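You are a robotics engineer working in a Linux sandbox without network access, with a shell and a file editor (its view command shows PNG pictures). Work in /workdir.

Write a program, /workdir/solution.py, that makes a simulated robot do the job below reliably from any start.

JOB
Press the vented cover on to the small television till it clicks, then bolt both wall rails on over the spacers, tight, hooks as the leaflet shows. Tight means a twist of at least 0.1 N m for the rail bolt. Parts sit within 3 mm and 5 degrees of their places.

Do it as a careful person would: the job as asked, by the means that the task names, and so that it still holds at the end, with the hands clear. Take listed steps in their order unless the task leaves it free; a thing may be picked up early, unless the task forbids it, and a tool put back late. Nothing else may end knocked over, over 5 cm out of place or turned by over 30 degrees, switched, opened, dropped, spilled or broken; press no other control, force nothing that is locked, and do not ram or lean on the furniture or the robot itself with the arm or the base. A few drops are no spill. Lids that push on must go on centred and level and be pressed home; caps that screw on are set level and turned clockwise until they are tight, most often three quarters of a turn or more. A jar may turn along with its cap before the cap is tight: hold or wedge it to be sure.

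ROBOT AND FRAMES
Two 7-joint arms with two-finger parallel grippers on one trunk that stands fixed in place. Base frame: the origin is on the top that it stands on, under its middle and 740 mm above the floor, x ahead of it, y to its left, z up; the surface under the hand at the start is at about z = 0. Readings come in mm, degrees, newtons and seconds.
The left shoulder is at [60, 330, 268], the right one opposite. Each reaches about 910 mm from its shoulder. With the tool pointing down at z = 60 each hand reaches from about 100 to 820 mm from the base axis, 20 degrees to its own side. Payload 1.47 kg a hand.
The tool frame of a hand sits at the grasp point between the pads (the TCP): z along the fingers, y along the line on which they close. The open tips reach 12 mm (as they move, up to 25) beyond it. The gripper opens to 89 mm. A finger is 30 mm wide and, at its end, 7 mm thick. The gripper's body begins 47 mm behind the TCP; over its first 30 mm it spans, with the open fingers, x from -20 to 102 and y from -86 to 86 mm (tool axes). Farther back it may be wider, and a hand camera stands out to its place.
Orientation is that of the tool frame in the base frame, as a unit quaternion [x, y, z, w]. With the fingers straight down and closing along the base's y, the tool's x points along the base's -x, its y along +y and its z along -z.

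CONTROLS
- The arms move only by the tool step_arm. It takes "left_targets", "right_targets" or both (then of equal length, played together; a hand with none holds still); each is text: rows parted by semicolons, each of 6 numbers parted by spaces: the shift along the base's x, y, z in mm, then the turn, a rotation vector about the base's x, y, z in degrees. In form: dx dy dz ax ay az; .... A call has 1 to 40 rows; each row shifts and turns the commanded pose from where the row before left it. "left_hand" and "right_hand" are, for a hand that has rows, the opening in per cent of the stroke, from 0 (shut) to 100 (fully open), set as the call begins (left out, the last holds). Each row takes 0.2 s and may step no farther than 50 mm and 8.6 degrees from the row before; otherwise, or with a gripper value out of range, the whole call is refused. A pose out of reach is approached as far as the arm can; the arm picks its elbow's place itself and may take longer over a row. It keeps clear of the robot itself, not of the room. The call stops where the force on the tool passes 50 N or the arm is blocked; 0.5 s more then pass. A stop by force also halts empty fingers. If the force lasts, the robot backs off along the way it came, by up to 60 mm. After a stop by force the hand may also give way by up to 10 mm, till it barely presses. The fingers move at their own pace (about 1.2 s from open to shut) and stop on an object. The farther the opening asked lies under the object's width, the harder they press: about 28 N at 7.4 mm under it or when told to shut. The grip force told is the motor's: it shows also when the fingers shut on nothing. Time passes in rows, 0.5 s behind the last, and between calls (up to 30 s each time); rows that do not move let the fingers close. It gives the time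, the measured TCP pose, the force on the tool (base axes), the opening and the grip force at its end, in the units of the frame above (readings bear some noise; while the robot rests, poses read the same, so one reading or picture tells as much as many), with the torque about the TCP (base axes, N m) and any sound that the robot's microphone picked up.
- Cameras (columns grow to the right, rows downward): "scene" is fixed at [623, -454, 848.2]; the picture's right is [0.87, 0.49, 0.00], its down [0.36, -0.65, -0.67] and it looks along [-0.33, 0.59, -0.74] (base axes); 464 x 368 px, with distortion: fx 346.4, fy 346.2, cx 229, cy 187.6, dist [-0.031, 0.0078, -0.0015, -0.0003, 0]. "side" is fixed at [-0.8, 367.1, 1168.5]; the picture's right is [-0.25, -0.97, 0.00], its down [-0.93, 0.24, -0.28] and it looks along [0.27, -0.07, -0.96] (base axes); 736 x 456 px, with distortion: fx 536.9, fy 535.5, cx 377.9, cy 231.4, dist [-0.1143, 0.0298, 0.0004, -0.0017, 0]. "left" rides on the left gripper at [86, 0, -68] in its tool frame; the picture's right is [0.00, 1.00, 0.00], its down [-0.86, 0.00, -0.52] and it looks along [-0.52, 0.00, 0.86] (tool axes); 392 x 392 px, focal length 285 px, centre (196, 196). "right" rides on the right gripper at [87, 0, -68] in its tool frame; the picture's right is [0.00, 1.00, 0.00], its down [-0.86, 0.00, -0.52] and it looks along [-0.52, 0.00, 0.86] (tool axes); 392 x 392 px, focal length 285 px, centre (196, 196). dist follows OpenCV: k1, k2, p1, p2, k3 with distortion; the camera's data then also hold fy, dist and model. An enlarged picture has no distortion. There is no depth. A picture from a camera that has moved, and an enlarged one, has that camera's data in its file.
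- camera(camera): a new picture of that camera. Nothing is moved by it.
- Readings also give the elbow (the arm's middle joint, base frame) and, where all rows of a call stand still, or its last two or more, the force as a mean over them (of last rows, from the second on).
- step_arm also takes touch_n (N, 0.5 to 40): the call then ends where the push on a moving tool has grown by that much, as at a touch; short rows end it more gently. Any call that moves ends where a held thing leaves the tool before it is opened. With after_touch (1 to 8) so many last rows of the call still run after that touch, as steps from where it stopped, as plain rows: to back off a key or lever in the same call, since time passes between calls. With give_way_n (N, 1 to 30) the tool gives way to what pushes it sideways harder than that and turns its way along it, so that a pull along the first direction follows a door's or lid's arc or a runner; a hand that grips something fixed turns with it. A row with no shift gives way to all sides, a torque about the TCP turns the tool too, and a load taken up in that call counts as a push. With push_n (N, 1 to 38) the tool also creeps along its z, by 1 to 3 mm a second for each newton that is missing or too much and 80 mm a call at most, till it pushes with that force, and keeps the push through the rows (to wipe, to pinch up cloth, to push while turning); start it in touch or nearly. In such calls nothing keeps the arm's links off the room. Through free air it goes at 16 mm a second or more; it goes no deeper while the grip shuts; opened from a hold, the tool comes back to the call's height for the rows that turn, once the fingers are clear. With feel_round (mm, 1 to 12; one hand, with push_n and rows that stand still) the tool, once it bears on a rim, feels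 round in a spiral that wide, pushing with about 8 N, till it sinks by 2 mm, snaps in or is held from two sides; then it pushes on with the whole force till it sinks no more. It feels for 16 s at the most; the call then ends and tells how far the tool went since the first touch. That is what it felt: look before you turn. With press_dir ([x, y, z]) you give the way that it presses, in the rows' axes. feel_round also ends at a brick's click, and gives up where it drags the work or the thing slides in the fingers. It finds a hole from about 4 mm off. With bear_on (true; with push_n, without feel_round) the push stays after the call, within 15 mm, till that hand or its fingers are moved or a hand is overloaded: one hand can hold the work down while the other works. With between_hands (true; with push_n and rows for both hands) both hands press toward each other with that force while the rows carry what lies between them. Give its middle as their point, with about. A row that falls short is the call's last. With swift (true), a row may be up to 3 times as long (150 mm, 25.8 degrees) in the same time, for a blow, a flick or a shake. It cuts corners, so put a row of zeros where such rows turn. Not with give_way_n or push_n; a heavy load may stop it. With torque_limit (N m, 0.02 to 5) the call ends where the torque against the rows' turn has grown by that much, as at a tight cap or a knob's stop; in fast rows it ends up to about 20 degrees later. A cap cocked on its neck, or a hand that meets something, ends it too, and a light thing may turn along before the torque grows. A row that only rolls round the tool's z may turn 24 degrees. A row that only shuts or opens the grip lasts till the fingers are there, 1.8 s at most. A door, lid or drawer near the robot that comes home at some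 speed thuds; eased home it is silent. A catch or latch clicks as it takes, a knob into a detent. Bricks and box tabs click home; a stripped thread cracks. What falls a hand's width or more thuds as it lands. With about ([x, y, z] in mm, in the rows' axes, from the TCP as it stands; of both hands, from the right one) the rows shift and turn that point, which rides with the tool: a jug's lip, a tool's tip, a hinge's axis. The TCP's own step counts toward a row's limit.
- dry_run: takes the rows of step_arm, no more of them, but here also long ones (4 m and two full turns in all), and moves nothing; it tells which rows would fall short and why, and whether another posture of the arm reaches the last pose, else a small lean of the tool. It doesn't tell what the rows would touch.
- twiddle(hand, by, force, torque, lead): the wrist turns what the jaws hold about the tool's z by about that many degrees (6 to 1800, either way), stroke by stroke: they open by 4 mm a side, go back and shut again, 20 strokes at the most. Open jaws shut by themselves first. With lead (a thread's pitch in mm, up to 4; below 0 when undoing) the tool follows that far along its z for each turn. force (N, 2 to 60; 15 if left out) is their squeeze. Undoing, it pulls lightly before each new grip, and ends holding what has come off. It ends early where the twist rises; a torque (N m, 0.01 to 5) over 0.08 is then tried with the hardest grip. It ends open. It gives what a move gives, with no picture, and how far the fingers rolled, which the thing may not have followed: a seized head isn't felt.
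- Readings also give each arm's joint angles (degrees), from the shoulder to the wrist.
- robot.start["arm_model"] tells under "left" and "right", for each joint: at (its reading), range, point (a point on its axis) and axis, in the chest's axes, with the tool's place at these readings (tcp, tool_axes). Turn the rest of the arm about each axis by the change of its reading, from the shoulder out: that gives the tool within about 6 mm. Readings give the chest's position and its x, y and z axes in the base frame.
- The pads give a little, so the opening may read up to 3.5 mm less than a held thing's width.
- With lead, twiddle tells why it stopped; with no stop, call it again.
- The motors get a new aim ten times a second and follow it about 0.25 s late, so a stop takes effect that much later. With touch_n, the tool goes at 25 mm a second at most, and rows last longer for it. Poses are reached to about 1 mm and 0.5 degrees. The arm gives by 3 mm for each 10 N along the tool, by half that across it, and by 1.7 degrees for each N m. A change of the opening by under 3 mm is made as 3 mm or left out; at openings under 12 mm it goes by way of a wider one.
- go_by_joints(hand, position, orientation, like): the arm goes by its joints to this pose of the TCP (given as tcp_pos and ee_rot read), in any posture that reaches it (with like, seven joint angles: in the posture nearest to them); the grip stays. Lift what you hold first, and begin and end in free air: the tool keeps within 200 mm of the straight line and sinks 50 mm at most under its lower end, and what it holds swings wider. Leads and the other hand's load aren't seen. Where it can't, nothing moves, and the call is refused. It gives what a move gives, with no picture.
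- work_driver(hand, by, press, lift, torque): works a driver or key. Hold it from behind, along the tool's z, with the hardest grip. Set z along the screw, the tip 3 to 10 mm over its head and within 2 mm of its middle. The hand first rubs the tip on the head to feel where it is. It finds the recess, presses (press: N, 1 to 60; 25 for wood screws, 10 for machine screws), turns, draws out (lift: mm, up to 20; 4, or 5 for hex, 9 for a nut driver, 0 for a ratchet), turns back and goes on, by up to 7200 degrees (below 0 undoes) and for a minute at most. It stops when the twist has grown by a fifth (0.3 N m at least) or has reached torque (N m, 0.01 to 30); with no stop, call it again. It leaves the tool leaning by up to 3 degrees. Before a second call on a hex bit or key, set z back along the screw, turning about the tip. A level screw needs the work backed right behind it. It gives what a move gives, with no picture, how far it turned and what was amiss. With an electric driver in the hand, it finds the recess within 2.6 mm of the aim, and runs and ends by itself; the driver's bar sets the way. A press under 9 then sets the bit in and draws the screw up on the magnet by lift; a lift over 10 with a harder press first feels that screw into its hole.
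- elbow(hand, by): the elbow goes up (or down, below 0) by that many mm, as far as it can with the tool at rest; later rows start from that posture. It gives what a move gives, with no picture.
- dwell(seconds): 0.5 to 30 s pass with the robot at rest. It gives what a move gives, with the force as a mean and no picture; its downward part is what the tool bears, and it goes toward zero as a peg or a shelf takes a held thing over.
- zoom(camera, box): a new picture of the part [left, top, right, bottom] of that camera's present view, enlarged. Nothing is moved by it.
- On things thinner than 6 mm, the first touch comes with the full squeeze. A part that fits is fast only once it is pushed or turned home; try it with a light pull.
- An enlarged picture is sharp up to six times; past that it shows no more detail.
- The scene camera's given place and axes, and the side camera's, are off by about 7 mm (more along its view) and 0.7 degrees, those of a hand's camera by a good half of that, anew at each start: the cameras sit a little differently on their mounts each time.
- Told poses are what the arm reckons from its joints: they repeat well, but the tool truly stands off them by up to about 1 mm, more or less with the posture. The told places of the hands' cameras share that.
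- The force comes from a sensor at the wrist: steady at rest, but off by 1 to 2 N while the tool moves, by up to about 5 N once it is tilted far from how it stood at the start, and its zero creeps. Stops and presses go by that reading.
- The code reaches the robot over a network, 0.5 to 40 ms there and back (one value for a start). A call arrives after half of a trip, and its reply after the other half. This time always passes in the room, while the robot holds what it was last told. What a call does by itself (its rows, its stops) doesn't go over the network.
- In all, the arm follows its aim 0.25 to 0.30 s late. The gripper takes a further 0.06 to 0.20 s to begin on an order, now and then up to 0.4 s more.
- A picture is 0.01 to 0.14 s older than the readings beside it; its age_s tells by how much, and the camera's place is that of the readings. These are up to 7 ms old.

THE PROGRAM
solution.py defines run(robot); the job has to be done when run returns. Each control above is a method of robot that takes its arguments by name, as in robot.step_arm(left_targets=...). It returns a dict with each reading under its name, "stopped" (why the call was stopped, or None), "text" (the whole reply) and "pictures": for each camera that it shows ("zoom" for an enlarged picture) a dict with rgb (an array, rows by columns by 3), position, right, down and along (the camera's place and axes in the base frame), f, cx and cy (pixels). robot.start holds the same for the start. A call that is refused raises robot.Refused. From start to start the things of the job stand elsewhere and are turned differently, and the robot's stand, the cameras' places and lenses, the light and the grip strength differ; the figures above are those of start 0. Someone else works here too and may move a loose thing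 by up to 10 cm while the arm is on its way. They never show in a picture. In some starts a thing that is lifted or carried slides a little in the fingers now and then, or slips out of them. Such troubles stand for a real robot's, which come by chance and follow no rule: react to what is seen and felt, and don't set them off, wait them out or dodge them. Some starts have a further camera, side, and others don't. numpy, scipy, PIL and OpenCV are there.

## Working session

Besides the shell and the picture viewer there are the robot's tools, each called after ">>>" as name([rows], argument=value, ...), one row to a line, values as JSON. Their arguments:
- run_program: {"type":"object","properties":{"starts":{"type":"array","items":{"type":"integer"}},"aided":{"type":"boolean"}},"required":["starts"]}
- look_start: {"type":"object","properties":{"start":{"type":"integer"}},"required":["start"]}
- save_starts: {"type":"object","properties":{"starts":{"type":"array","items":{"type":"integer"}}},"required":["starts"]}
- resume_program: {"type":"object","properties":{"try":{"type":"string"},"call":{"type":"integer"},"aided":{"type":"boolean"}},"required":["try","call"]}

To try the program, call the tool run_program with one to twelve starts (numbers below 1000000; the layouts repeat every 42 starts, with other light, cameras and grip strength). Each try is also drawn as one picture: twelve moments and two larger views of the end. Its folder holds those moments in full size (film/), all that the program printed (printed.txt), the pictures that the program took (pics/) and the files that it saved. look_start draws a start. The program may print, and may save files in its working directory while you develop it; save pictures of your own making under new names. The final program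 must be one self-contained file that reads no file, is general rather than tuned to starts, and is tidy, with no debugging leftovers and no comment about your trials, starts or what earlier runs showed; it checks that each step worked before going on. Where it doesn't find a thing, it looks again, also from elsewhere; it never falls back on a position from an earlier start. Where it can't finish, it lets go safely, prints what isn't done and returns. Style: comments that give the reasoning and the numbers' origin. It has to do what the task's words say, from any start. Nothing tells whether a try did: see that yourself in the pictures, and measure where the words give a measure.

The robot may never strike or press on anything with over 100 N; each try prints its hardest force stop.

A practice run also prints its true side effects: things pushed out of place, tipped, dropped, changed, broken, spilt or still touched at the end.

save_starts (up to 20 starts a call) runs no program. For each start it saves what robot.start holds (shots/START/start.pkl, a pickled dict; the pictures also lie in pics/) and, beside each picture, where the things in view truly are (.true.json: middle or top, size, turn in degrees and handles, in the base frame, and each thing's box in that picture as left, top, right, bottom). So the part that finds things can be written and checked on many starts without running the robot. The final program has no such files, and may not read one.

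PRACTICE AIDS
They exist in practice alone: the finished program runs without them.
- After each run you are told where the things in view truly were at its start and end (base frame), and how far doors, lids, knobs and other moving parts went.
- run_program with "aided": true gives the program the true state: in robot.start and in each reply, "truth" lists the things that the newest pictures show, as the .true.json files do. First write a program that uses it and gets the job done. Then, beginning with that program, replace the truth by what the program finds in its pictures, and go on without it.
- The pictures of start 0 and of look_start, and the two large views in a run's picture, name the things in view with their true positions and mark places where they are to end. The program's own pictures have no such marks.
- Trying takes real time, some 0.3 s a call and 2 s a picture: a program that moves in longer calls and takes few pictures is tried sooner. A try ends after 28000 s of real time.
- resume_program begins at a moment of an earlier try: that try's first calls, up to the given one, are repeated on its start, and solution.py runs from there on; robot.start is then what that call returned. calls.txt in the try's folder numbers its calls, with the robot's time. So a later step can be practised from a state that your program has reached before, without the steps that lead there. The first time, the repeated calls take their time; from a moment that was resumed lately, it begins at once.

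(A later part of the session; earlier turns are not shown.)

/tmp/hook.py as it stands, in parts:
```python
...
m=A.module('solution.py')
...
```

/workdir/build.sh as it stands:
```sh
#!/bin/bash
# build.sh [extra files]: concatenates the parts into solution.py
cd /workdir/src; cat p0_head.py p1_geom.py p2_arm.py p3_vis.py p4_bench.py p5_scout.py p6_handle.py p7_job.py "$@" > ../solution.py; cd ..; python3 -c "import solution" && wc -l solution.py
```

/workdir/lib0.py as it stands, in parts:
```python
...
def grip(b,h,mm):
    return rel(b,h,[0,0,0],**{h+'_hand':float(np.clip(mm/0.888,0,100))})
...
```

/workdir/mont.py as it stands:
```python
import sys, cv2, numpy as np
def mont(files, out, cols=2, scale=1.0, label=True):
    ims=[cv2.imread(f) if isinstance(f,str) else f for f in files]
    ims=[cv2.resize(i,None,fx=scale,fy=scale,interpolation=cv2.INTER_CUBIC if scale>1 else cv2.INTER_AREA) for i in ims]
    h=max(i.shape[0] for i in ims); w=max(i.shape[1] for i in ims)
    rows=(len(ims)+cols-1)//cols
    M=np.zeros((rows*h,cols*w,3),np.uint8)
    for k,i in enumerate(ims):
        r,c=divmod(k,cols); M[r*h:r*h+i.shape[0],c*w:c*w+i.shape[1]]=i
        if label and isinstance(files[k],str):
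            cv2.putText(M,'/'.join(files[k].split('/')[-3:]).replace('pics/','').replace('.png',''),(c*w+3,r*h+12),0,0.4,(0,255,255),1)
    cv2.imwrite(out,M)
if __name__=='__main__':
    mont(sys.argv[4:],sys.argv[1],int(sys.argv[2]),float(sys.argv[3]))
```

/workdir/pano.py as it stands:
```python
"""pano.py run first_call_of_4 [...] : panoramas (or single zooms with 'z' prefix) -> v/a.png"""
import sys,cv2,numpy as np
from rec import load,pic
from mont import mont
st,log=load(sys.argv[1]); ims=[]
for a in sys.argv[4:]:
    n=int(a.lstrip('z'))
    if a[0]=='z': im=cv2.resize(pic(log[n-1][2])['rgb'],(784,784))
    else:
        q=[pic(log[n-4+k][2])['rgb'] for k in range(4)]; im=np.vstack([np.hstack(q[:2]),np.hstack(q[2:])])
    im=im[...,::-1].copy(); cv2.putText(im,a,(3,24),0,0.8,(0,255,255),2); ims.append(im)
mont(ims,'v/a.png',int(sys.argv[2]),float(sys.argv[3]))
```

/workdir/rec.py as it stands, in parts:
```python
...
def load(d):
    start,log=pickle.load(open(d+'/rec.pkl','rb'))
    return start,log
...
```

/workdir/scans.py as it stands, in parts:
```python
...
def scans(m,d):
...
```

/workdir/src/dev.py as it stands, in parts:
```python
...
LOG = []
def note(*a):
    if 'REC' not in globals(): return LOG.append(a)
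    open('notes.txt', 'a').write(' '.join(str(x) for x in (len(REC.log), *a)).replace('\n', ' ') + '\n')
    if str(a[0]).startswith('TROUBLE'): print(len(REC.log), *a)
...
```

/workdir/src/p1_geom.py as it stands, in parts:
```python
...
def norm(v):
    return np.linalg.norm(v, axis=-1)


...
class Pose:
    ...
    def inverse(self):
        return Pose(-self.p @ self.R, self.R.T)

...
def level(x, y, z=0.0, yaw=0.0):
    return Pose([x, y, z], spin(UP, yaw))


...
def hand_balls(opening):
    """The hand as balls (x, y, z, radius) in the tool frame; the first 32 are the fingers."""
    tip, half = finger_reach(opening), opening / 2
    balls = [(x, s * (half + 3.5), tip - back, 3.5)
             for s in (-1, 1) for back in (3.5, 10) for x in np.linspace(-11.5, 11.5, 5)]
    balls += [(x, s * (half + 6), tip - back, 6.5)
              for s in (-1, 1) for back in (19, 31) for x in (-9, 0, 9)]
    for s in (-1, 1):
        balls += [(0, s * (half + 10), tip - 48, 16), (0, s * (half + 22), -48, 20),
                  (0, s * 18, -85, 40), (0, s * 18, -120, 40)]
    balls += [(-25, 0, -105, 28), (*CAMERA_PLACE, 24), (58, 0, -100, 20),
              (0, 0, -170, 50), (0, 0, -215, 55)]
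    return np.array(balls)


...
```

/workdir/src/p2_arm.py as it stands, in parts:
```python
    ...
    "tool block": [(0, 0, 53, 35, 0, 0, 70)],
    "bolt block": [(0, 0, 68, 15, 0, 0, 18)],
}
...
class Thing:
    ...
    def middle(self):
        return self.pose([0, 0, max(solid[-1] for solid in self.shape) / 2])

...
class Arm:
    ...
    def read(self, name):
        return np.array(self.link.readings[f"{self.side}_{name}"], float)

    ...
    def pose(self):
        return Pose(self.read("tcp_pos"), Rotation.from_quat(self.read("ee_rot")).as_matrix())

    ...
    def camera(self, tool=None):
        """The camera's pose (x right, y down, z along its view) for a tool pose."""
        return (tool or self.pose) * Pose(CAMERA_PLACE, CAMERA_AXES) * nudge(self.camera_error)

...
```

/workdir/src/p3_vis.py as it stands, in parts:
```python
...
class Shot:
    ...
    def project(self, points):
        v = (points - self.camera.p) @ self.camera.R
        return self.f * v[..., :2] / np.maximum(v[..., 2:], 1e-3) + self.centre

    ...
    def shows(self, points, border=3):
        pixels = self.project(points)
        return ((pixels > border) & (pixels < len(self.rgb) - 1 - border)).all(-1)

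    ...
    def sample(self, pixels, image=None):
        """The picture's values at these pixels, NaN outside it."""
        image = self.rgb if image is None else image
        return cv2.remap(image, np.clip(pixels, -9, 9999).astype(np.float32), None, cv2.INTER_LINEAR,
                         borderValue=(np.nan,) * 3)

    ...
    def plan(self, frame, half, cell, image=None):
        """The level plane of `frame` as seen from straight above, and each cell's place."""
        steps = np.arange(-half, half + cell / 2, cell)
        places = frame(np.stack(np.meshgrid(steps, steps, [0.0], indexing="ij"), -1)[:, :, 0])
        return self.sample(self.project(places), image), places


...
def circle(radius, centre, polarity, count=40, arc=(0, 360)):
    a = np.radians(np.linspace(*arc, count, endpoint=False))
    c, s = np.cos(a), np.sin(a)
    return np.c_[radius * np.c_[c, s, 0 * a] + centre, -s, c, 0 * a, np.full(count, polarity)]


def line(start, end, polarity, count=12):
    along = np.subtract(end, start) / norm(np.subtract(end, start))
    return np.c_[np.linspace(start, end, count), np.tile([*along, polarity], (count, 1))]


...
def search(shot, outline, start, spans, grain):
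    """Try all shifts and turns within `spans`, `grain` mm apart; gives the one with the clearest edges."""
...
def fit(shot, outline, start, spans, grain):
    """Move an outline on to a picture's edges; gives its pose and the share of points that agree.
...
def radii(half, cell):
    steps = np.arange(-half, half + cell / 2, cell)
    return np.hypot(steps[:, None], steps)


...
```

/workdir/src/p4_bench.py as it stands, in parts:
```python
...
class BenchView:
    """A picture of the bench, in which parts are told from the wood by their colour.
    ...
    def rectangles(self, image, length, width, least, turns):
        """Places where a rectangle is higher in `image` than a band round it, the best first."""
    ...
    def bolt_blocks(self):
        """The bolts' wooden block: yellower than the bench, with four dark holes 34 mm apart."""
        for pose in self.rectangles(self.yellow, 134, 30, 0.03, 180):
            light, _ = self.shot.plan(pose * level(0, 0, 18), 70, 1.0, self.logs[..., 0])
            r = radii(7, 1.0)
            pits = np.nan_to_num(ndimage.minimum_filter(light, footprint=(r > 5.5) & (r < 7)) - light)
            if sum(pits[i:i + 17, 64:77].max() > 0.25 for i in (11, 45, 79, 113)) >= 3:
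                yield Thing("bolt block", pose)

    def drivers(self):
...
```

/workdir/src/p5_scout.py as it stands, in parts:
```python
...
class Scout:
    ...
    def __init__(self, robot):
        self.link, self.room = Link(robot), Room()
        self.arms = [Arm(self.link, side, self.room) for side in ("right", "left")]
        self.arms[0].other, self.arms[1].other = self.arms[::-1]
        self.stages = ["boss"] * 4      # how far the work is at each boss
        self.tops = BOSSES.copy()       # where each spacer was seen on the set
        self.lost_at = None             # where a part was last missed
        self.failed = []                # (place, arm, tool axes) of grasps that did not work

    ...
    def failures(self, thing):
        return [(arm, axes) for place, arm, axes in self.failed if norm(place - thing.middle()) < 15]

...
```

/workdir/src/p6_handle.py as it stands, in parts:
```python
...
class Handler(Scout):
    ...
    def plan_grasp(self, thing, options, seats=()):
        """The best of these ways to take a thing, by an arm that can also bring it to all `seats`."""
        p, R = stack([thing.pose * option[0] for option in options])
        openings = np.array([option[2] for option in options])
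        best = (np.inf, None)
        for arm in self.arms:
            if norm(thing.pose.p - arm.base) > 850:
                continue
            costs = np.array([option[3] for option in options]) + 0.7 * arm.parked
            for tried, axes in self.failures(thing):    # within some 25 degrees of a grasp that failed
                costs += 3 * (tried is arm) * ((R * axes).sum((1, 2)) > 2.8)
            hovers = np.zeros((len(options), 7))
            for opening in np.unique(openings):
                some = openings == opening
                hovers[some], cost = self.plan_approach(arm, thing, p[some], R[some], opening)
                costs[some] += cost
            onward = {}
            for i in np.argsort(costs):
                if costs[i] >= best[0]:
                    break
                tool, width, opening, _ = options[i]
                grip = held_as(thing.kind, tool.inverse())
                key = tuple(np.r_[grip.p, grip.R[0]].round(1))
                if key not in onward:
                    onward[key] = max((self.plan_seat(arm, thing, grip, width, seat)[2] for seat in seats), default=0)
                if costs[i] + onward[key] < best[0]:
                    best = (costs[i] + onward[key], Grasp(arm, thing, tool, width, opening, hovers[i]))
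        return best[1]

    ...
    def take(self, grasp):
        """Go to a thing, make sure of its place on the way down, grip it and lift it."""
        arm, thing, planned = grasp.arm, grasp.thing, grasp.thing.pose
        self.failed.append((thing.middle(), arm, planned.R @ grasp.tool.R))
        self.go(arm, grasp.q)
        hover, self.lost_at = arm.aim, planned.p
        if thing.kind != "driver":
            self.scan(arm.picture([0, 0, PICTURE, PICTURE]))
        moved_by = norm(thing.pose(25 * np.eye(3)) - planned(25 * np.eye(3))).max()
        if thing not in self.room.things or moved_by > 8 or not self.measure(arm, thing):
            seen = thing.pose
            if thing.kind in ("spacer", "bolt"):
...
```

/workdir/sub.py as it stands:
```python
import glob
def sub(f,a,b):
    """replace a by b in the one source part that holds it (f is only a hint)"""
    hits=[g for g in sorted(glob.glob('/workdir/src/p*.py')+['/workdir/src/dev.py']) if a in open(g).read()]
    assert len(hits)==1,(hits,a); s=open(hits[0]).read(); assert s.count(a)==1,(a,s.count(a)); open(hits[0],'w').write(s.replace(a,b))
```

```bash
cd /workdir; python3 log.py runs/032_start212 197 250 | cut -c1-250; cat log.py
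```

```text
197 dry every row is in reach
198 step l [-0.1, -0.6, -100.0] left_hand=47.3 t 229 p [314.0, -86.2, 66.8] F [-0.8, 0.1, 0.3] o 42.3
200 step l [0.2, -0.0, 0.0] t 230 p [313.4, -87.0, 66.8] F [-0.7, 0.3, 0.3] o 42.3
201 step l [0.5, 0.1, -0.3] t 231 p [314.9, -86.6, 66.6] F [-0.8, 0.3, 0.2] o 42.3
202 step l [-0.6, -0.1, -0.1] t 232 p [314.9, -86.6, 66.6] F [-0.9, 0.3, 0.3] o 42.3
203 step l [-0.4, -0.1, -0.1] t 233 p [313.3, -86.8, 66.6] F [-0.7, 0.4, 0.2] o 42.3
204 step l [0.3, -0.0, -0.1] t 234 p [313.4, -86.8, 66.6] F [-0.8, 0.4, 0.3] o 42.3
205 step l [0.0, 0.0, -40.0] touch_n=7 t 236 p [313.9, -87.1, 25.6] F [-0.7, 0.5, 0.5] o 42.3
206 step l [0.0, 0.0, 0.0] left_hand=0.0 t 238 p [313.8, -87.0, 25.7] F [-1.1, 1.7, 3.4] o 34.0
207 step l [0.0, 0.0, 140.0] t 239 p [313.8, -86.8, 124.3] F [-0.6, 0.3, -0.3] o 0.0 stopped in row 4 (left hand): the held thing left the tool; the commanded pose is now the measured one
208 step l [0.0, 0.0, 8.0] t 241 p [313.8, -86.8, 132.7] F [-0.6, 0.4, 0.0] o 0.0
209 step l [0.0, 0.0, 10.7] t 242 p [313.8, -86.9, 143.0] F [-0.8, 0.2, -0.2] o 0.0
210 go_b l  t 246 p [403.9, -166.5, 166.6] F [-0.5, 0.0, 0.0] o 0.0
213 dry every row is in reach
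214 step l [-15.9, 1.7, -98.5] left_hand=47.3 t 249 p [387.9, -165.1, 67.6] F [-0.8, 0.4, 0.3] o 42.3
216 step l [-0.5, -0.2, 0.0] t 250 p [388.2, -165.1, 68.1] F [-0.8, 0.3, 0.3] o 42.3
217 step l [-0.5, -0.2, -0.1] t 251 p [386.7, -165.3, 67.9] F [-0.6, 0.4, 0.3] o 42.3
218 step l [0.5, -0.0, 0.1] t 252 p [387.8, -166.0, 68.2] F [-0.6, 0.2, 0.2] o 42.3
219 step l [-0.1, 0.3, -0.1] t 253 p [388.4, -165.0, 67.8] F [-0.6, 0.3, -0.1] o 42.3
220 step l [-0.3, -0.1, 0.1] t 254 p [386.5, -165.6, 67.5] F [-0.6, 0.2, -0.1] o 42.3
221 step l [-6.9, 0.0, -39.4] touch_n=7 t 256 p [381.0, -166.2, 33.7] F [-0.4, 0.7, 0.4] o 42.3 stopped in row 3 (left hand): the force on the tool changed by as much as was asked; the commanded pose now li
222 step l [6.8, 0.4, 39.4] t 258 p [388.1, -166.2, 73.2] F [-0.6, 0.4, 0.2] o 42.3
223 step l [16.1, -0.9, 93.4] t 259 p [404.1, -166.8, 166.5] F [-0.8, 0.6, -0.6] o 42.3
225 go_b l  t 262 p [405.8, 285.3, 450.3] F [-0.6, 0.3, 0.2] o 42.3
226 go_b l  t 264 p [307.8, 496.4, 454.1] F [-0.4, 0.1, -0.1] o 42.3
227 go_b l  t 266 p [124.2, 571.9, 449.4] F [-0.5, 0.2, 0.1] o 42.3
228 go_b r  t 268 p [353.3, -445.6, 311.1] F [-0.2, 0.0, 0.4] o 88.7
229 go_b r  t 270 p [326.3, -164.9, 166.4] F [-0.2, 0.0, 0.0] o 88.7
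232 dry every row is in reach
233 step r [0.9, 1.2, -100.0] right_hand=47.3 t 272 p [326.5, -164.2, 66.0] F [-0.5, -0.1, 0.4] o 42.0
235 step r [0.1, -0.4, 0.0] t 274 p [326.5, -164.1, 66.2] F [-0.6, -0.1, 0.5] o 42.0
236 step r [0.6, -0.1, 0.2] t 274 p [327.5, -164.7, 66.2] F [-0.3, -0.3, 0.2] o 42.0
237 step r [-0.1, 0.3, 0.1] t 276 p [327.9, -163.5, 67.1] F [-0.1, -0.3, 0.2] o 42.0
238 step r [-0.2, -0.3, -0.3] t 276 p [327.4, -164.4, 66.3] F [-0.4, -0.3, 0.4] o 42.0
239 step r [0.0, 0.0, -40.0] touch_n=7 t 279 p [327.5, -163.8, 33.9] F [-0.4, -0.1, 0.1] o 42.0 stopped in row 3 (right hand): the force on the tool changed by as much as was asked; the commanded pose now l
240 step r [0.0, 0.2, 40.0] t 280 p [327.3, -163.4, 73.7] F [-0.3, -0.5, 0.2] o 42.0
241 step r [-1.1, -1.5, 92.5] t 281 p [326.1, -165.5, 166.8] F [-0.4, -0.6, 0.4] o 42.0
243 go_b r  t 284 p [315.5, -86.9, 166.3] F [-0.4, -0.5, 0.5] o 42.0
246 dry every row is in reach
247 step r [-0.1, -0.4, -100.0] right_hand=47.3 t 286 p [315.3, -88.0, 66.7] F [-0.3, 0.0, 0.3] o 42.0
249 step r [0.5, -0.9, 0.0] t 287 p [315.8, -88.6, 66.7] F [-0.3, -0.1, 0.3] o 42.0
250 step r [0.0, 0.0, -40.0] touch_n=7 t 289 p [315.4, -88.9, 26.3] F [-0.1, -0.3, 0.5] o 42.0
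import sys,numpy as np
from rec import load
st,log=load(sys.argv[1]); a,b=int(sys.argv[2]),int(sys.argv[3])
for i,(n,kw,r) in enumerate(log,1):
    if not a<=i<=b: continue
    if isinstance(r,str): print(i,n,{k:np.round(v,1).tolist() if isinstance(v,list) else v for k,v in kw.items()},'REFUSED',r); continue
    if n=='zoom':
        if len(sys.argv)>4: print(i,'zoom',kw['box'])
        continue
    if n=='dry_run': print(i,'dry',r['text'][:150]); continue
    side=kw.get('hand') or ('left' if 'left_targets' in kw else 'right')
    o={k:v for k,v in kw.items() if not k.endswith('targets') and k not in('hand','position','orientation','like','press_dir')}
    t=kw.get(side+'_targets'); tot=np.array([x.split() for x in t.split(';')],float).sum(0).round(1)[:3].tolist() if t else ''
    ex=[l for l in r['text'].split('\n') if not l.startswith(('left','right','chest','time','head pan'))]
    print(i,n[:4],side[0],tot,*[f'{k}={v if not isinstance(v,float) else round(v,1)}' for k,v in o.items()],'t',round(r['time']),'p',np.round(r[side+'_tcp_pos'],1).tolist(),'F',np.round(r[side+'_ft_force'],1).tolist(),'o',r[side+'_opening'],*[e[:110] for e in ex])
```

```bash
cd /workdir; python3 log.py runs/032_start212 280 346 | grep -A0 "touch_n\|hand=0.0" | cut -c1-200; grep " truth" runs/032_start212/notes.txt | grep -o "^[0-9]*\|('all rail[^)]*)" | tr '\n' ' '; python3 rec.py runs/032_start212 3 1.0 "[215,234,248,282,297,340]"
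```

```text
284 step r [0.0, 0.0, -40.0] touch_n=7 t 329 p [326.1, -164.1, 34.4] F [-0.2, -0.1, -0.1] o 42.0 stopped in row 2 (right hand): the force on the tool changed by as much as was asked; the commanded pos
--
303 step l [0.0, 0.0, -40.0] touch_n=7 t 352 p [326.6, -166.5, 34.6] F [-0.7, 0.7, 1.0] o 42.3 stopped in row 3 (left hand): the force on the tool changed by as much as was asked; the commanded pose n
--
316 step l [0.0, 0.0, -40.0] touch_n=7 t 369 p [326.8, -166.2, 34.2] F [-0.4, 0.7, 0.7] o 42.3 stopped in row 3 (left hand): the force on the tool changed by as much as was asked; the commanded pose n
--
327 step l [0.0, 0.0, -40.0] touch_n=7 t 383 p [327.0, -166.1, 34.4] F [-0.9, 0.5, 1.4] o 42.3 stopped in row 3 (left hand): the force on the tool changed by as much as was asked; the commanded pose n
--
344 step r [0.0, 0.0, -40.0] touch_n=7 t 404 p [327.5, -163.7, 26.6] F [0.2, 0.6, 0.2] o 42.0
345 step r [0.0, 0.0, 0.0] right_hand=0.0 t 405 p [327.5, -163.7, 26.7] F [0.0, 0.2, 0.3] o 34.0
94 ('all rail', [315.0, -86.0, 13.0], -88.0, 0) ('all rail', [327.0, -164.0, 13.0], 90.0, 0) 207 ('all rail', [315.0, -89.0, 13.0], -87.0, 0) ('all rail', [327.0, -164.0, 13.0], 90.0, 0) 224 ('all rail', [315.0, -89.0, 13.0], -87.0, 0) ('all rail', [327.0, -164.0, 13.0], 90.0, 0) 242 ('all rail', [315.0, -89.0, 13.0], -87.0, 0) ('all rail', [327.0, -164.0, 13.0], 90.0, 0) 287 ('all rail', [350.0, 259.0, 82.0], -90.0, 0) ('all rail', [327.0, -164.0, 13.0], 90.0, 0) 306 ('all rail', [350.0, 259.0, 82.0], -90.0, 0) ('all rail', [327.0, -164.0, 13.0], 90.0, 0) 319 ('all rail', [350.0, 259.0, 82.0], -90.0, 0) ('all rail', [327.0, -164.0, 13.0], 90.0, 0) 330 ('all rail', [350.0, 259.0, 82.0], -90.0, 0) ('all rail', [327.0, -164.0, 13.0], 90.0, 0) 348 ('all rail', [350.0, 259.0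, 82.0], -90.0, 0) ('all rail', [344.0, -129.0, 13.0], 68.0, 0) 6
```

View /workdir/v/a.png

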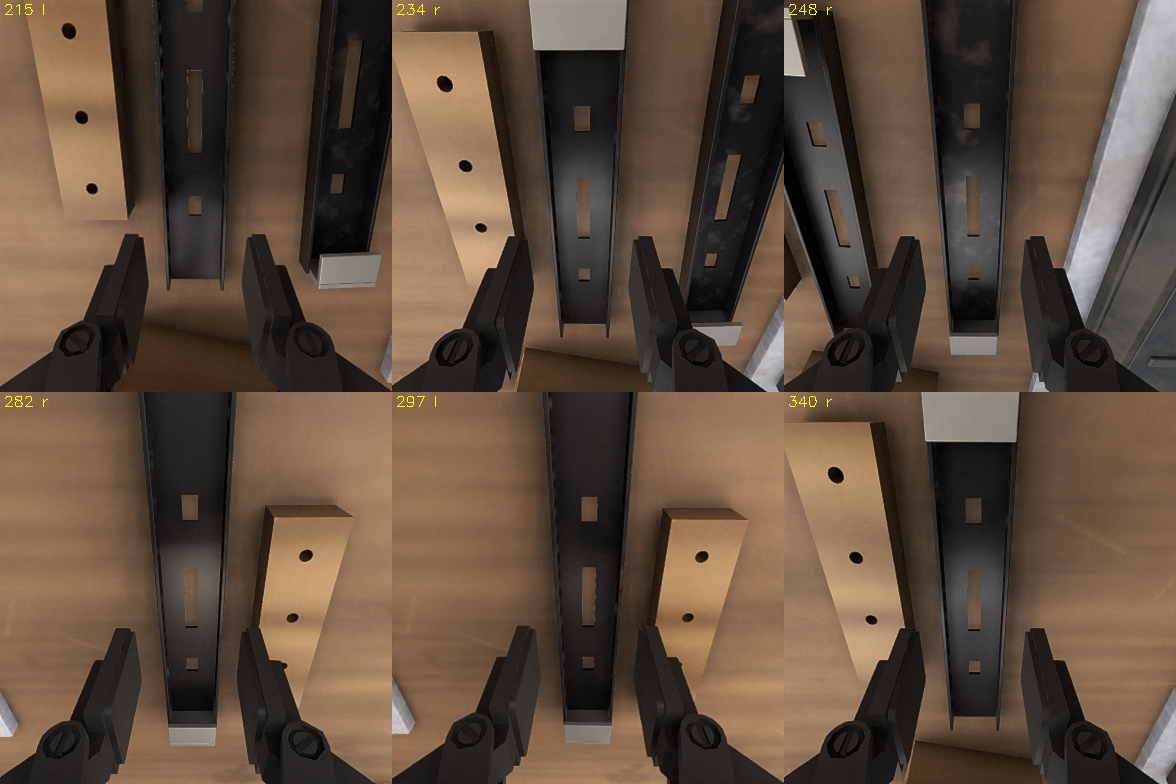

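```bash
cd /workdir; cat scans.py | head -40; cat replay.py | head -40; cat > /tmp/slips.py <<'EOF'
import sys,glob,re,numpy as np
sys.path.insert(0,'/workdir')
from rec import load
n=0
for d in sorted(glob.glob('/workdir/runs/0[23]*')):
    if '029_' in d: continue
    try: notes=open(d+'/notes.txt').read()
    except: continue
    n+=1
    if not re.search('slipped|left the tool',notes): continue
    st,log=load(d); grip=None
    for l in notes.split('\n'):
        w=l.split()
        if len(w)>3 and w[1]=='grip': grip=(int(w[0]),w[2],w[3])
        if 'TROUBLE' in l and re.search('slipped|left the tool',l) and grip:
            i=int(w[0]); side=grip[2]
            pos=lambda k: next(np.array(r[side+'_tcp_pos']) for _,_,r in log[:k][::-1] if not isinstance(r,str) and side+'_tcp_pos' in r)
            t=lambda k: next(r['time'] for _,_,r in log[:k][::-1] if not isinstance(r,str) and 'time' in r)
            tr=[x for x in notes.split('\n') if x.startswith(f'{i} truth')]
            land=''
            if tr:
                T=eval(tr[0].split('truth',1)[1]); key={'spacer':'spacer','bolt':'bolt','rail':'rail','cover':'cover','driver':'ewdriver'}[grip[1]]
                c=[x for x in T if x[0].endswith(key)]
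                if c: land=min(c,key=lambda x:np.linalg.norm(np.array(x[1][:2])-pos(i)[:2]))[1:]
            print(d[14:],grip[1],'from',pos(grip[0]).round(),'to',pos(i).round(),'dt',round(t(i)-t(grip[0]),1),log[i-1][0],land)
print(n)
EOF
python3 /tmp/slips.py
```

```text
"""scans(m, run_dir): yields (call, shot, room, truth) for every bench picture of an aided run"""
import re,numpy as np
from dataclasses import replace
from rec import load,shots
KIND={'rail spacer':'spacer','rail bolt':'bolt','short wall rail':'rail','vented cover':'cover','electric cross screwdriver':'driver','tool block':'tool block','cross screwdriver':'other'}
def scans(m,d):
    st,log=load(d); errs={}; first=0
    for l in open(d+'/notes.txt'):
        w=l.split()
        if w[1]=='cal':
            a,b=re.findall(r'\[.*?\]',l); errs[w[2]]=np.array(eval(a)); tv=eval(b); first=int(w[0])
    if len(errs)<2: return
    q=[]
    for n,side,shot,rd,raw in shots(log,st,m,errs):
        box=log[n-1][1]['box']
        if n<=first: continue
        T=log[n-1][2].get('truth',[]); T=T['things'] if isinstance(T,dict) else T
        if box==[0,0,392,392]: q=[(shot,T)]
        elif box==[0,0,196,196]: q=[(shot,T)]; continue
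        elif box in([196,0,392,196],[0,196,196,392]): q.append((shot,T)); continue
        elif box==[196,196,392,392] and len(q)==3:
            q.append((shot,T)); a,b,c,e=(s.rgb for s,_ in q)
            u=np.hstack([a,b*a[:,-2:].sum()/b[:,:2].sum()]); l=np.hstack([c,e*c[:,-2:].sum()/e[:,:2].sum()])
            shot=replace(q[0][0],rgb=np.vstack([u,l*u[-2:].sum()/l[:2].sum()]))
        else: q=[]; continue
        if shot.opening<80 and box==[0,0,392,392] and rd[side+'_finger_force']>3: continue
        truth=[]
        for _,T in q:
            for t in T:
                if t['name'] in KIND and not any(o['name']==t['name'] and o['centre']==t['centre'] for o in truth): truth.append(t)
        room=m.Room(); room.tv=m.level(tv[0],tv[1],0,tv[3]); room.surveyed=True
        for t in truth:
            if KIND[t['name']]=='tool block':
                room.things+= [m.Thing('tool block',m.level(*t['centre'][:2],0,t['yaw'])),m.Thing('driver',m.level(*t['centre'][:2],6,t['yaw']))]
        yield n,shot,room,[dict(t,kind=KIND[t['name']]) for t in truth]
        q=[]
"""offline helpers: rebuild calibration, panoramas from a recorded run"""
import re,sys,glob
import solution as S
from solution import *
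from rec import *
def calib(d):
    errs={};tv=None
    for l in open(d+'/notes.txt'):
        m=re.search(r'cal (\w+) .*? err (.*) tv (.*)',l)
        if m: errs[m[1]]=np.array(eval(m[2])); tv=level(*eval(m[3]))
    return errs,tv
def stitch(q):
    t=[s.rgb.astype(np.float32) for s in q]
    t[1]*=t[0][:,-2:].sum()/t[1][:,:2].sum(); t[3]*=t[2][:,-2:].sum()/t[3][:,:2].sum()
    a,b=np.hstack(t[:2]),np.hstack(t[2:]); b*=a[-2:].sum()/b[:2].sum()
    return replace(q[0],rgb=np.vstack([a,b]))
def allshots(d):
    st,log=load(d); errs,tv=calib(d)
    errs={s:errs.get(s,np.zeros(6)) for s in('left','right')}
    return st,log,tv,list(shots(log,st,S,errs))
def panos(d):
    st,log,tv,SS=allshots(d)
    return tv,[(i,side,stitch([x[2] for x in SS[k:k+4]])) for k,(i,side,shot,rd,raw) in enumerate(SS) if log[i-1][1]['box']==[0,0,196,196]]
021_start117 spacer from [446. 201.  31.] to [447. 202. 122.] dt 1.4 step_arm ([459.0, 239.0, 7.0], 112.0, 177)
025_start129 rail from [ 316. -484.   26.] to [ 315. -484.  124.] dt 1.2 step_arm ([316.0, -486.0, 13.0], -87.0, 0)
025_start132 cover from [272. 550.  49.] to [272. 550. 161.] dt 1.3 step_arm ([273.0, 550.0, 19.0], -61.0, 0)
030_start188 bolt from [ 178. -468.   47.] to [ 179. -496.  122.] dt 1.4 step_arm ([190.0, -546.0, 15.0], 82.0, 151)
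030_start190 spacer from [382. 578.  31.] to [446. 424. 128.] dt 2.8 go_by_joints ([434.0, 469.0, 7.0], 134.0, 0)
030_start192 rail from [ 296. -205.   26.] to [ 296. -205.  144.] dt 1.4 step_arm ([277.0, -202.0, 13.0], 88.0, 0)
030_start193 spacer from [404. 398.  31.] to [436. 238. 128.] dt 2.8 go_by_joints ([443.0, 304.0, 7.0], -55.0, 0)
031_start196 rail from [ 259. -258.   29.] to [ 283. -256.  166.] dt 1.6 step_arm ([272.0, -255.0, 13.0], 88.0, 0)
032_start212 rail from [314. -87.  26.] to [314. -87. 124.] dt 1.3 step_arm ([315.0, -89.0, 13.0], -87.0, 0)
032_start212 rail from [ 328. -164.   27.] to [ 346. -122.  179.] dt 3.9 go_by_joints ([344.0, -129.0, 13.0], 68.0, 0)
032_start213 cover from [192. 151.  52.] to [307.  -3. 183.] dt 5.2 go_by_joints ([291.0, 23.0, 42.0], 114.0, 16)
72
```

```bash
cd /workdir; python3 pano.py runs/032_start213 2 0.8 82 88 94 106
```

```text
(no output)
```

View /workdir/v/a.png

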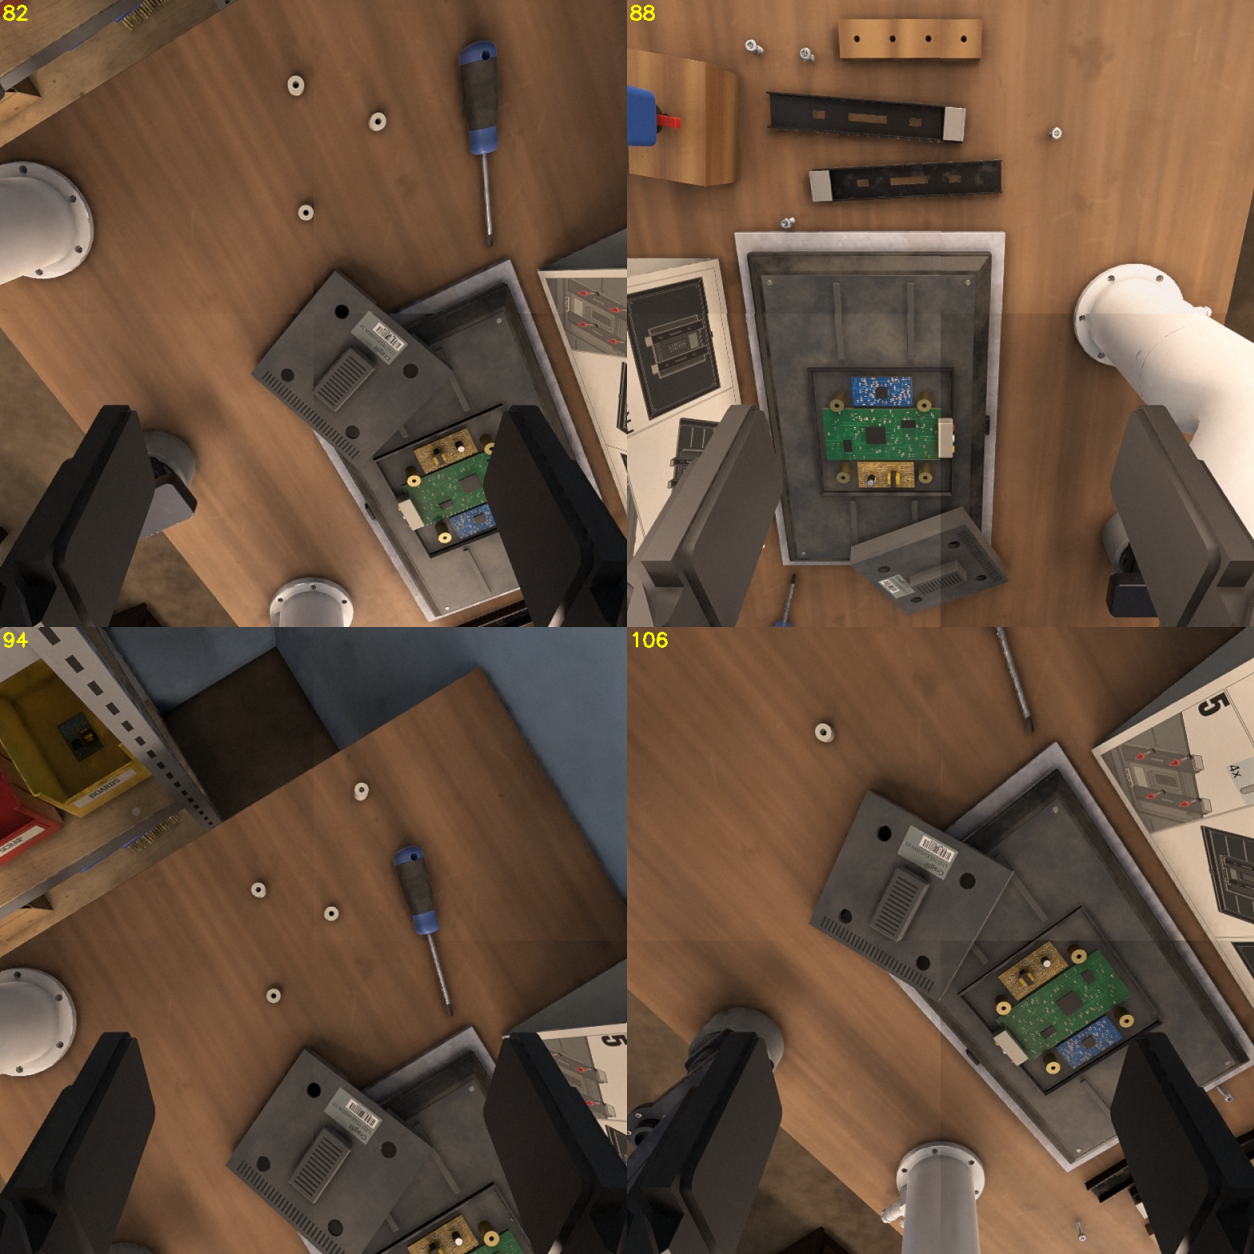

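```bash
cd /workdir; cat /tmp/hook.py | head -30; cat > /tmp/blk.py <<'EOF'
import sys,warnings; sys.path.insert(0,'/tmp'); sys.path.insert(0,'/workdir'); warnings.simplefilter('ignore')
from hook import *
from scipy.optimize import least_squares
d='/workdir/runs/032_start212'
S={}
for n,shot,room,T in scans(m,d):
    v=m.BenchView(shot,room)
    for t in v.bolt_blocks():
        holes=np.concatenate([m.circle(3.3,[x,0,18],-1,16) for x in (-51,-17,17,51)])
        p,a=m.fit(shot,holes,t.pose,[8,6,0,0,0,4],1.5)
        print(n,t.pose.p.round(1),round(t.pose.yaw),'->',p.p.round(1),round(p.yaw,1),round(a,2), shot.camera.p.round())
EOF
python3 /tmp/blk.py
```

```text
"""hook / label features in every picture of aided runs, with the true pose"""
import sys,pickle,re; sys.path.insert(0,'/workdir')
import numpy as np,cv2,again as A
from dataclasses import replace
from rec import load,shots
from scans import scans
m=A.module('solution.py')
def allshots(d):
    st,log=load(d); errs={}; first=0
    for l in open(d+'/notes.txt'):
        w=l.split()
        if w[1]=='cal':
            a,b=re.findall(r'\[.*?\]',l); errs[w[2]]=np.array(eval(a)); tv=eval(b); first=int(w[0])
    if len(errs)<2: return
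    room=m.Room(); room.tv=m.level(tv[0],tv[1],0,tv[3])
    for n,side,shot,rd,raw in shots(log,st,m,errs):
        if n<=first: continue
        box=log[n-1][1]['box']
        if box[2]-box[0]<190: continue
        T=log[n-1][2].get('truth',[]); T=T['things'] if isinstance(T,dict) else T
        yield n,shot,room,T,rd[side+'_finger_force']>3
def go(d):
    out=[]
    for n,shot,room,T,holding in allshots(d):
        v=None
        for t in T:
            if t['name'] not in('short wall rail','vented cover') or t['tilt']>3: continue
            v=v or m.BenchView(shot,room)
            z=t['centre'][2]-(13 if 'rail' in t['name'] else 19.5)
            if z>3 and not (holding and z>85): continue
59 [ 307.1 -215.8    0. ] 0 -> [ 308.6 -215.4    0. ] 0.0 1.0 [280. -73. 541.]
195 [ 305.8 -212.6    0. ] 0 -> [ 308.6 -215.9    0. ] -0.0 1.0 [403. -84. 235.]
215 [ 348.7 -215.5    0. ] 0 -> [ 343. -216.    0.] -0.1 0.75 [ 313. -163.  150.]
224 [ 337.6 -216.9    0. ] 0 -> [ 343.1 -216.     0. ] -0.1 0.75 [ 329. -166.  249.]
230 [ 308.5 -213.1    0. ] 0 -> [ 310.1 -214.8    0. ] 0.1 1.0 [ 239. -162.  231.]
234 [ 306.4 -212.2    0. ] 177 -> [ 310.  -215.1    0. ] 179.9 0.75 [ 240. -160.  131.]
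242 [ 307.9 -214.     0. ] 0 -> [ 310.  -214.8    0. ] 0.1 1.0 [ 239. -162.  232.]
244 [ 308.6 -208.2    0. ] 0 -> [ 310.3 -214.8    0. ] 0.1 1.0 [228. -88. 231.]
276 [ 307.6 -213.9    0. ] 0 -> [ 310.1 -214.9    0. ] 0.1 1.0 [ 231. -165.  252.]
278 [ 308.6 -215.3    0. ] 0 -> [ 310.  -214.7    0. ] 0.1 1.0 [ 414. -168.  231.]
287 [ 308.5 -216.1    0. ] 0 -> [ 310.1 -214.6    0. ] 0.1 1.0 [ 415. -167.  231.]
293 [ 306.7 -217.2    0. ] 0 -> [ 308.8 -215.9    0. ] 0.0 1.0 [ 415. -165.  235.]
306 [ 307.8 -214.8    0. ] 0 -> [ 308.9 -215.8    0. ] -0.1 1.0 [ 415. -164.  234.]
308 [ 306.4 -216.3    0. ] 0 -> [ 308.7 -215.9    0. ] -0.2 1.0 [ 238. -163.  234.]
312 [ 308.7 -215.8    0. ] 0 -> [ 308.9 -215.9    0. ] -0.4 0.8 [ 238. -164.  134.]
319 [ 307.3 -215.8    0. ] 0 -> [ 308.9 -215.7    0. ] -0.2 1.0 [ 238. -164.  235.]
321 [ 305.2 -216.4    0. ] 0 -> [ 308.9 -216.     0. ] -0.0 1.0 [ 414. -166.  234.]
330 [ 305.  -215.6    0. ] 0 -> [ 308.7 -215.7    0. ] -0.0 1.0 [ 413. -166.  235.]
336 [ 307.  -215.3    0. ] 0 -> [ 310.1 -214.7    0. ] 0.1 1.0 [ 238. -161.  232.]
340 [ 312.5 -214.7    0. ] 0 -> [ 310.3 -215.2    0. ] -0.1 0.77 [ 240. -161.  131.]
354 [ 308.8 -211.5    0. ] 0 -> [ 309.9 -214.2    0. ] 0.2 1.0 [146.  47. 507.]
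356 [ 307.  -212.8    0. ] 0 -> [ 310.1 -214.8    0. ] 0.1 1.0 [265. -94. 231.]
434 [ 307.1 -214.8    0. ] 0 -> [ 310.  -214.7    0. ] -0.3 0.86 [ 282. -332.  204.]
```

```bash
cd /workdir; cat > /tmp/blk.py <<'EOF'
import sys,warnings; sys.path.insert(0,'/tmp'); sys.path.insert(0,'/workdir'); warnings.simplefilter('ignore')
from hook import *
from mont import mont
ims=[]
for d,ns in (('/workdir/runs/032_start212',(195,244,278,293)),('/workdir/runs/032_start213',(88,51))):
  for n,shot,room,T in scans(m,d):
    if n not in ns: continue
    v=m.BenchView(shot,room)
    for t in v.bolt_blocks():
        holes=np.concatenate([m.circle(3.3,[x,0,18],-1,16) for x in (-51,-17,17,51)])
        p,a=m.fit(shot,holes,t.pose,[8,6,0,0,0,4],1.5)
        view,_=shot.plan(p*m.level(0,0,18),80,0.25)
        im=np.nan_to_num(view)[:,200:441,::-1].astype(np.uint8).copy()
        for y in (-18,-15,15,18): cv2.line(im,(120+4*y,300),(120+4*y,340),(0,255,0),1)
        for x in (-68,68): cv2.line(im,(100,320+4*x),(140,320+4*x),(0,255,0),1)
        ims.append(im)
cv2.imwrite('v/a.png',np.hstack(ims))
EOF
python3 /tmp/blk.py
```

```text
(no output)
```

View /workdir/v/a.png

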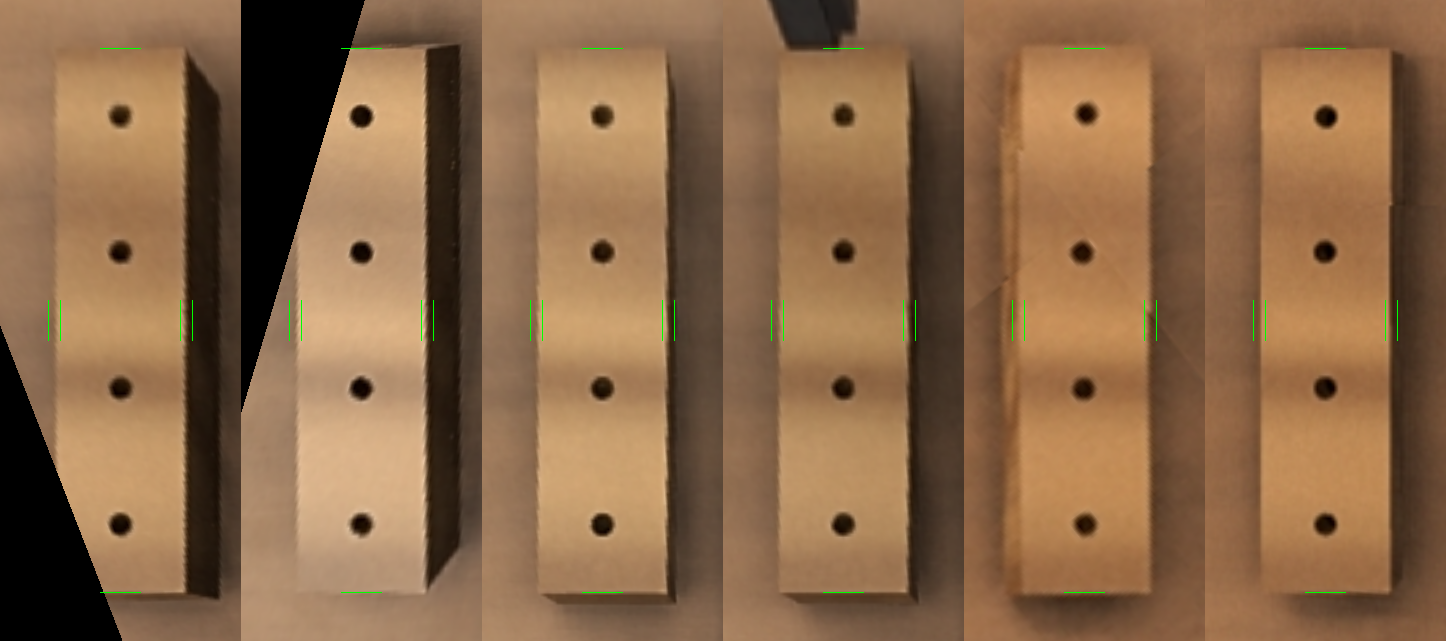

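```bash
cd /workdir; cat > /tmp/e.py <<'EOF'
from sub import sub
sub('', '''    balls += [(x, s * (half + 6), tip - back, 6.5)
              for s in (-1, 1) for back in (19, 31) for x in (-9, 0, 9)]''', '''    balls += [(x, s * (half + 7.5), tip - back, 7)
              for s in (-1, 1) for back in (18, 30) for x in (-8.5, 0, 8.5)]''')
sub('', '"bolt block": [(0, 0, 68, 15, 0, 0, 18)]', '"bolt block": [(0, 0, 68, 16, 0, 0, 18)]')
sub('', '''        for pose in self.rectangles(self.yellow, 134, 30, 0.03, 180):
            light, _ = self.shot.plan(pose * level(0, 0, 18), 70, 1.0, self.logs[..., 0])
            r = radii(7, 1.0)
            pits = np.nan_to_num(ndimage.minimum_filter(light, footprint=(r > 5.5) & (r < 7)) - light)
            if sum(pits[i:i + 17, 64:77].max() > 0.25 for i in (11, 45, 79, 113)) >= 3:
                yield Thing("bolt block", pose)
''', '''        holes = np.concatenate([circle(3, [x, 0, 18], -1, 16) for x in (-51, -17, 17, 51)])
        for pose in self.rectangles(self.yellow, 134, 30, 0.03, 180):
            pose, agreement = fit(self.shot, holes, pose, [10, 9, 0, 0, 0, 4], 1.5)
            note("block", round(agreement, 2), pose.p.round(1))
            if agreement > 0.78:     # more than three holes
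                yield Thing("bolt block", pose)
''')
sub('', '''            for tried, axes in self.failures(thing):    # within some 25 degrees of a grasp that failed
                costs += 3 * (tried is arm) * ((R * axes).sum((1, 2)) > 2.8)
''', '''            for tried, tool in self.failures(thing):
                # Shun the spot where the fingers were, and more so the same hand within 25 degrees.
                alike = (norm(p - tool.p) < 20) & (abs(R[:, :, 1] @ tool.R[:, 1]) > 0.9)
                costs += alike * (1 + 2 * (tried is arm) * ((R * tool.R).sum((1, 2)) > 2.8))
''')
sub('', "return [(arm, axes) for place, arm, axes in self.failed", "return [(arm, tool) for place, arm, tool in self.failed")
sub('', "# (place, arm, tool axes) of grasps", "# (place, arm, tool pose) of grasps")
sub('', "self.failed.append((thing.middle(), arm, planned.R @ grasp.tool.R))", "self.failed.append((thing.middle(), arm, planned * grasp.tool))")
EOF
PYTHONPATH=/workdir python3 /tmp/e.py; ./build.sh dev.py; cat > /tmp/blk.py <<'EOF'
import sys,warnings; sys.path.insert(0,'/tmp'); sys.path.insert(0,'/workdir'); warnings.simplefilter('ignore')
from hook import *
def go(d):
    out=[]
    for n,shot,room,T in scans(m,d):
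        m.LOG.clear(); list(m.BenchView(shot,room).bolt_blocks())
        out+=[(a[1],a[2][:2],n,shot.camera.p[2]) for a in m.LOG if a[0]=='block']
    good=[o for o in out if o[0]>0.78]
    if not good: return d[5:]+' NONE '+str([(o[0],o[1].round().tolist()) for o in out if o[0]>0.5])
    c=np.median([o[1] for o in good],0)
    return f"{d[5:]} good {len(good)} worst {max(m.norm(o[1]-c) for o in good):.1f} true-low {sorted((o[0],int(o[3])) for o in out if o[0]<=0.78 and m.norm(o[1]-c)<5)} false max {max([o[0] for o in out if m.norm(o[1]-c)>=5],default=0)}"
from multiprocessing import Pool
with Pool(2) as p: print('\n'.join(p.map(go,sys.argv[1:],1)))
EOF
time python3 /tmp/blk.py runs/031_* runs/032_start2[03]* runs/032_start21[0124]
```

```text
2025 solution.py
031_start194 good 4 worst 1.2 true-low [(0.59, 200)] false max 0.44
031_start195 good 4 worst 1.3 true-low [(0.53, 127)] false max 0.64
031_start196 good 6 worst 1.6 true-low [(0.5, 512)] false max 0.75
031_start197 good 11 worst 0.5 true-low [(0.64, 190)] false max 0.64
031_start198 good 3 worst 0.7 true-low [] false max 0.75
031_start199 good 6 worst 0.8 true-low [] false max 0.71
031_start200 good 7 worst 2.2 true-low [] false max 0.62
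031_start201 good 5 worst 0.7 true-low [] false max 0.55
031_start202 good 5 worst 2.2 true-low [(0.75, 214)] false max 0.71
031_start203 good 2 worst 0.2 true-low [(0.75, 195)] false max 0.75
031_start204 good 6 worst 0.5 true-low [(0.72, 130)] false max 0.48
031_start223 good 3 worst 2.0 true-low [] false max 0.66
032_start205 good 7 worst 0.9 true-low [(0.31, 132)] false max 0.55
032_start206 good 3 worst 0.4 true-low [(0.58, 190)] false max 0.64
032_start207 good 5 worst 0.5 true-low [] false max 0.69
032_start208 good 6 worst 0.5 true-low [(0.56, 187), (0.69, 137)] false max 0.47
032_start209 good 3 worst 1.1 true-low [] false max 0.5
032_start239 good 6 worst 182.4 true-low [] false max 0.84
032_start210 good 8 worst 2.3 true-low [] false max 0.62
032_start211 good 3 worst 0.5 true-low [] false max 0.69
032_start212 good 19 worst 1.4 true-low [(0.62, 131), (0.69, 134), (0.7, 134), (0.75, 131), (0.77, 131)] false max 0.75
032_start214 good 5 worst 374.9 true-low [] false max 0.88
real	1m4.120s
user	2m3.461s
sys	0m1.278s
```

```bash
cd /workdir; cat > /tmp/e.py <<'EOF'
from sub import sub
sub('', '''        holes = np.concatenate([circle(3, [x, 0, 18], -1, 16) for x in (-51, -17, 17, 51)])
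        for pose in self.rectangles(self.yellow, 134, 30, 0.03, 180):
            pose, agreement = fit(self.shot, holes, pose, [10, 9, 0, 0, 0, 4], 1.5)
            note("block", round(agreement, 2), pose.p.round(1))
            if agreement > 0.78:     # more than three holes
                yield Thing("bolt block", pose)
''', '''        def holes(radius):
            return np.array([circle(radius, [x, 0, 18], -1, 16) for x in (-51, -17, 17, 51)])

        for pose in self.rectangles(self.yellow, 136, 32, 0.03, 180):
            pose, _ = fit(self.shot, holes(3).reshape(-1, 7), pose, [10, 9, 0, 0, 0, 4], 1.5)
            pit, rim = (self.shot.sample(self.shot.project(pose(holes(r)[..., :3])), self.logs[..., 0]) for r in (0.5, 6))
            note("block", round(float((rim.min(1) - pit.mean(1)).min()), 2) + 0.53, pose.p.round(1))
            if (rim.min(1) > pit.mean(1) + 0.25).all():
                yield Thing("bolt block", pose)
''')
EOF
PYTHONPATH=/workdir python3 /tmp/e.py; ./build.sh dev.py; time python3 /tmp/blk.py runs/031_* runs/032_start2[03]* runs/032_start21[0124] | sed 's/0000*[0-9]*//g'
```

```text
2028 solution.py
031_start194 good 1 worst 0.0 true-low [(0.14, 200)] false max 0.49
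031_start195 good 4 worst 1.3 true-low [] false max 0.5
031_start196 good 4 worst 1.3 true-low [] false max 0.5
031_start197 good 10 worst 0.5 true-low [(0.1, 233), (0.36, 190)] false max 0.5
031_start198 good 2 worst 0.5 true-low [] false max 0.51
031_start199 good 4 worst 0.4 true-low [(0.4, 188)] false max 0.49
031_start200 good 5 worst 2.2 true-low [] false max 0.48
031_start201 good 4 worst 0.7 true-low [(0.28, 143)] false max 0.49
031_start202 good 4 worst 1.3 true-low [] false max 0.5
031_start203 good 2 worst 0.2 true-low [(0.5, 195)] false max 0.5
031_start204 good 4 worst 0.3 true-low [(0.23, 130)] false max 0.48
031_start223 good 2 worst 1.2 true-low [] false max 0.5
032_start205 good 4 worst 0.8 true-low [(0.71, 197)] false max 0.5
032_start206 good 3 worst 0.4 true-low [(0.35, 190)] false max 0.52
032_start207 good 3 worst 0.4 true-low [(-0.07999999999999996, 188)] false max 0.48
032_start208 good 5 worst 0.4 true-low [(0.17, 187), (0.36, 137)] false max 0.46
032_start209 good 2 worst 0.6 true-low [(0.54, 196)] false max 0.48
032_start239 good 5 worst 0.4 true-low [] false max 0.48
032_start210 good 7 worst 2.1 true-low [] false max 0.51
032_start211 good 3 worst 0.5 true-low [] false max 0.51
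032_start212 good 17 worst 1.4 true-low [(0.27, 134), (0.28, 131), (0.29, 134), (0.47, 134), (0.49, 131), (0.53, 131), (0.55, 203)] false max 0.49
032_start214 good 2 worst 0.1 true-low [] false max 0.5
real	1m9.525s
user	2m13.192s
sys	0m1.266s
```

```bash
cd /workdir; sed -i '/note("block"/d' src/p4_bench.py; ./build.sh dev.py; cat > /tmp/tvg.py <<'EOF'
import sys,warnings; sys.path.insert(0,'/tmp'); sys.path.insert(0,'/workdir'); warnings.simplefilter('ignore')
from hook import *
d='/workdir/runs/032_start213'
S=[(n,shot,room) for n,shot,room,T in scans(m,d) if shot.rgb.shape[0]>400]
seen=[];ims=[]
for n,shot,room in S:
    if any(m.norm(shot.camera.p-p)<30 for p in seen): continue
    seen.append(shot.camera.p)
    if not shot.shows(room.tv([0,-150,36])): continue
    view,_=shot.plan(room.tv*m.level(0,-110,36),160,0.6)
    im=(np.nan_to_num(view)[::-1,::-1,::-1]*1.5).clip(0,255).astype(np.uint8).copy()
    for g in range(-150,151,50):
        for h in range(-250,51,50): cv2.circle(im,(int((160-(h+110))/0.6),int((160-g)/0.6)),2,(0,255,0),-1)
    cv2.putText(im,f'{n} {room.tv.inverse()(shot.camera.p).round()}',(3,20),0,0.6,(0,255,255),2); ims.append(im)
from mont import mont
print(len(ims)); mont(ims[:6],'v/a.png',3,1.0)
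EOF
python3 /tmp/tvg.py
```

```text
2027 solution.py
10
```

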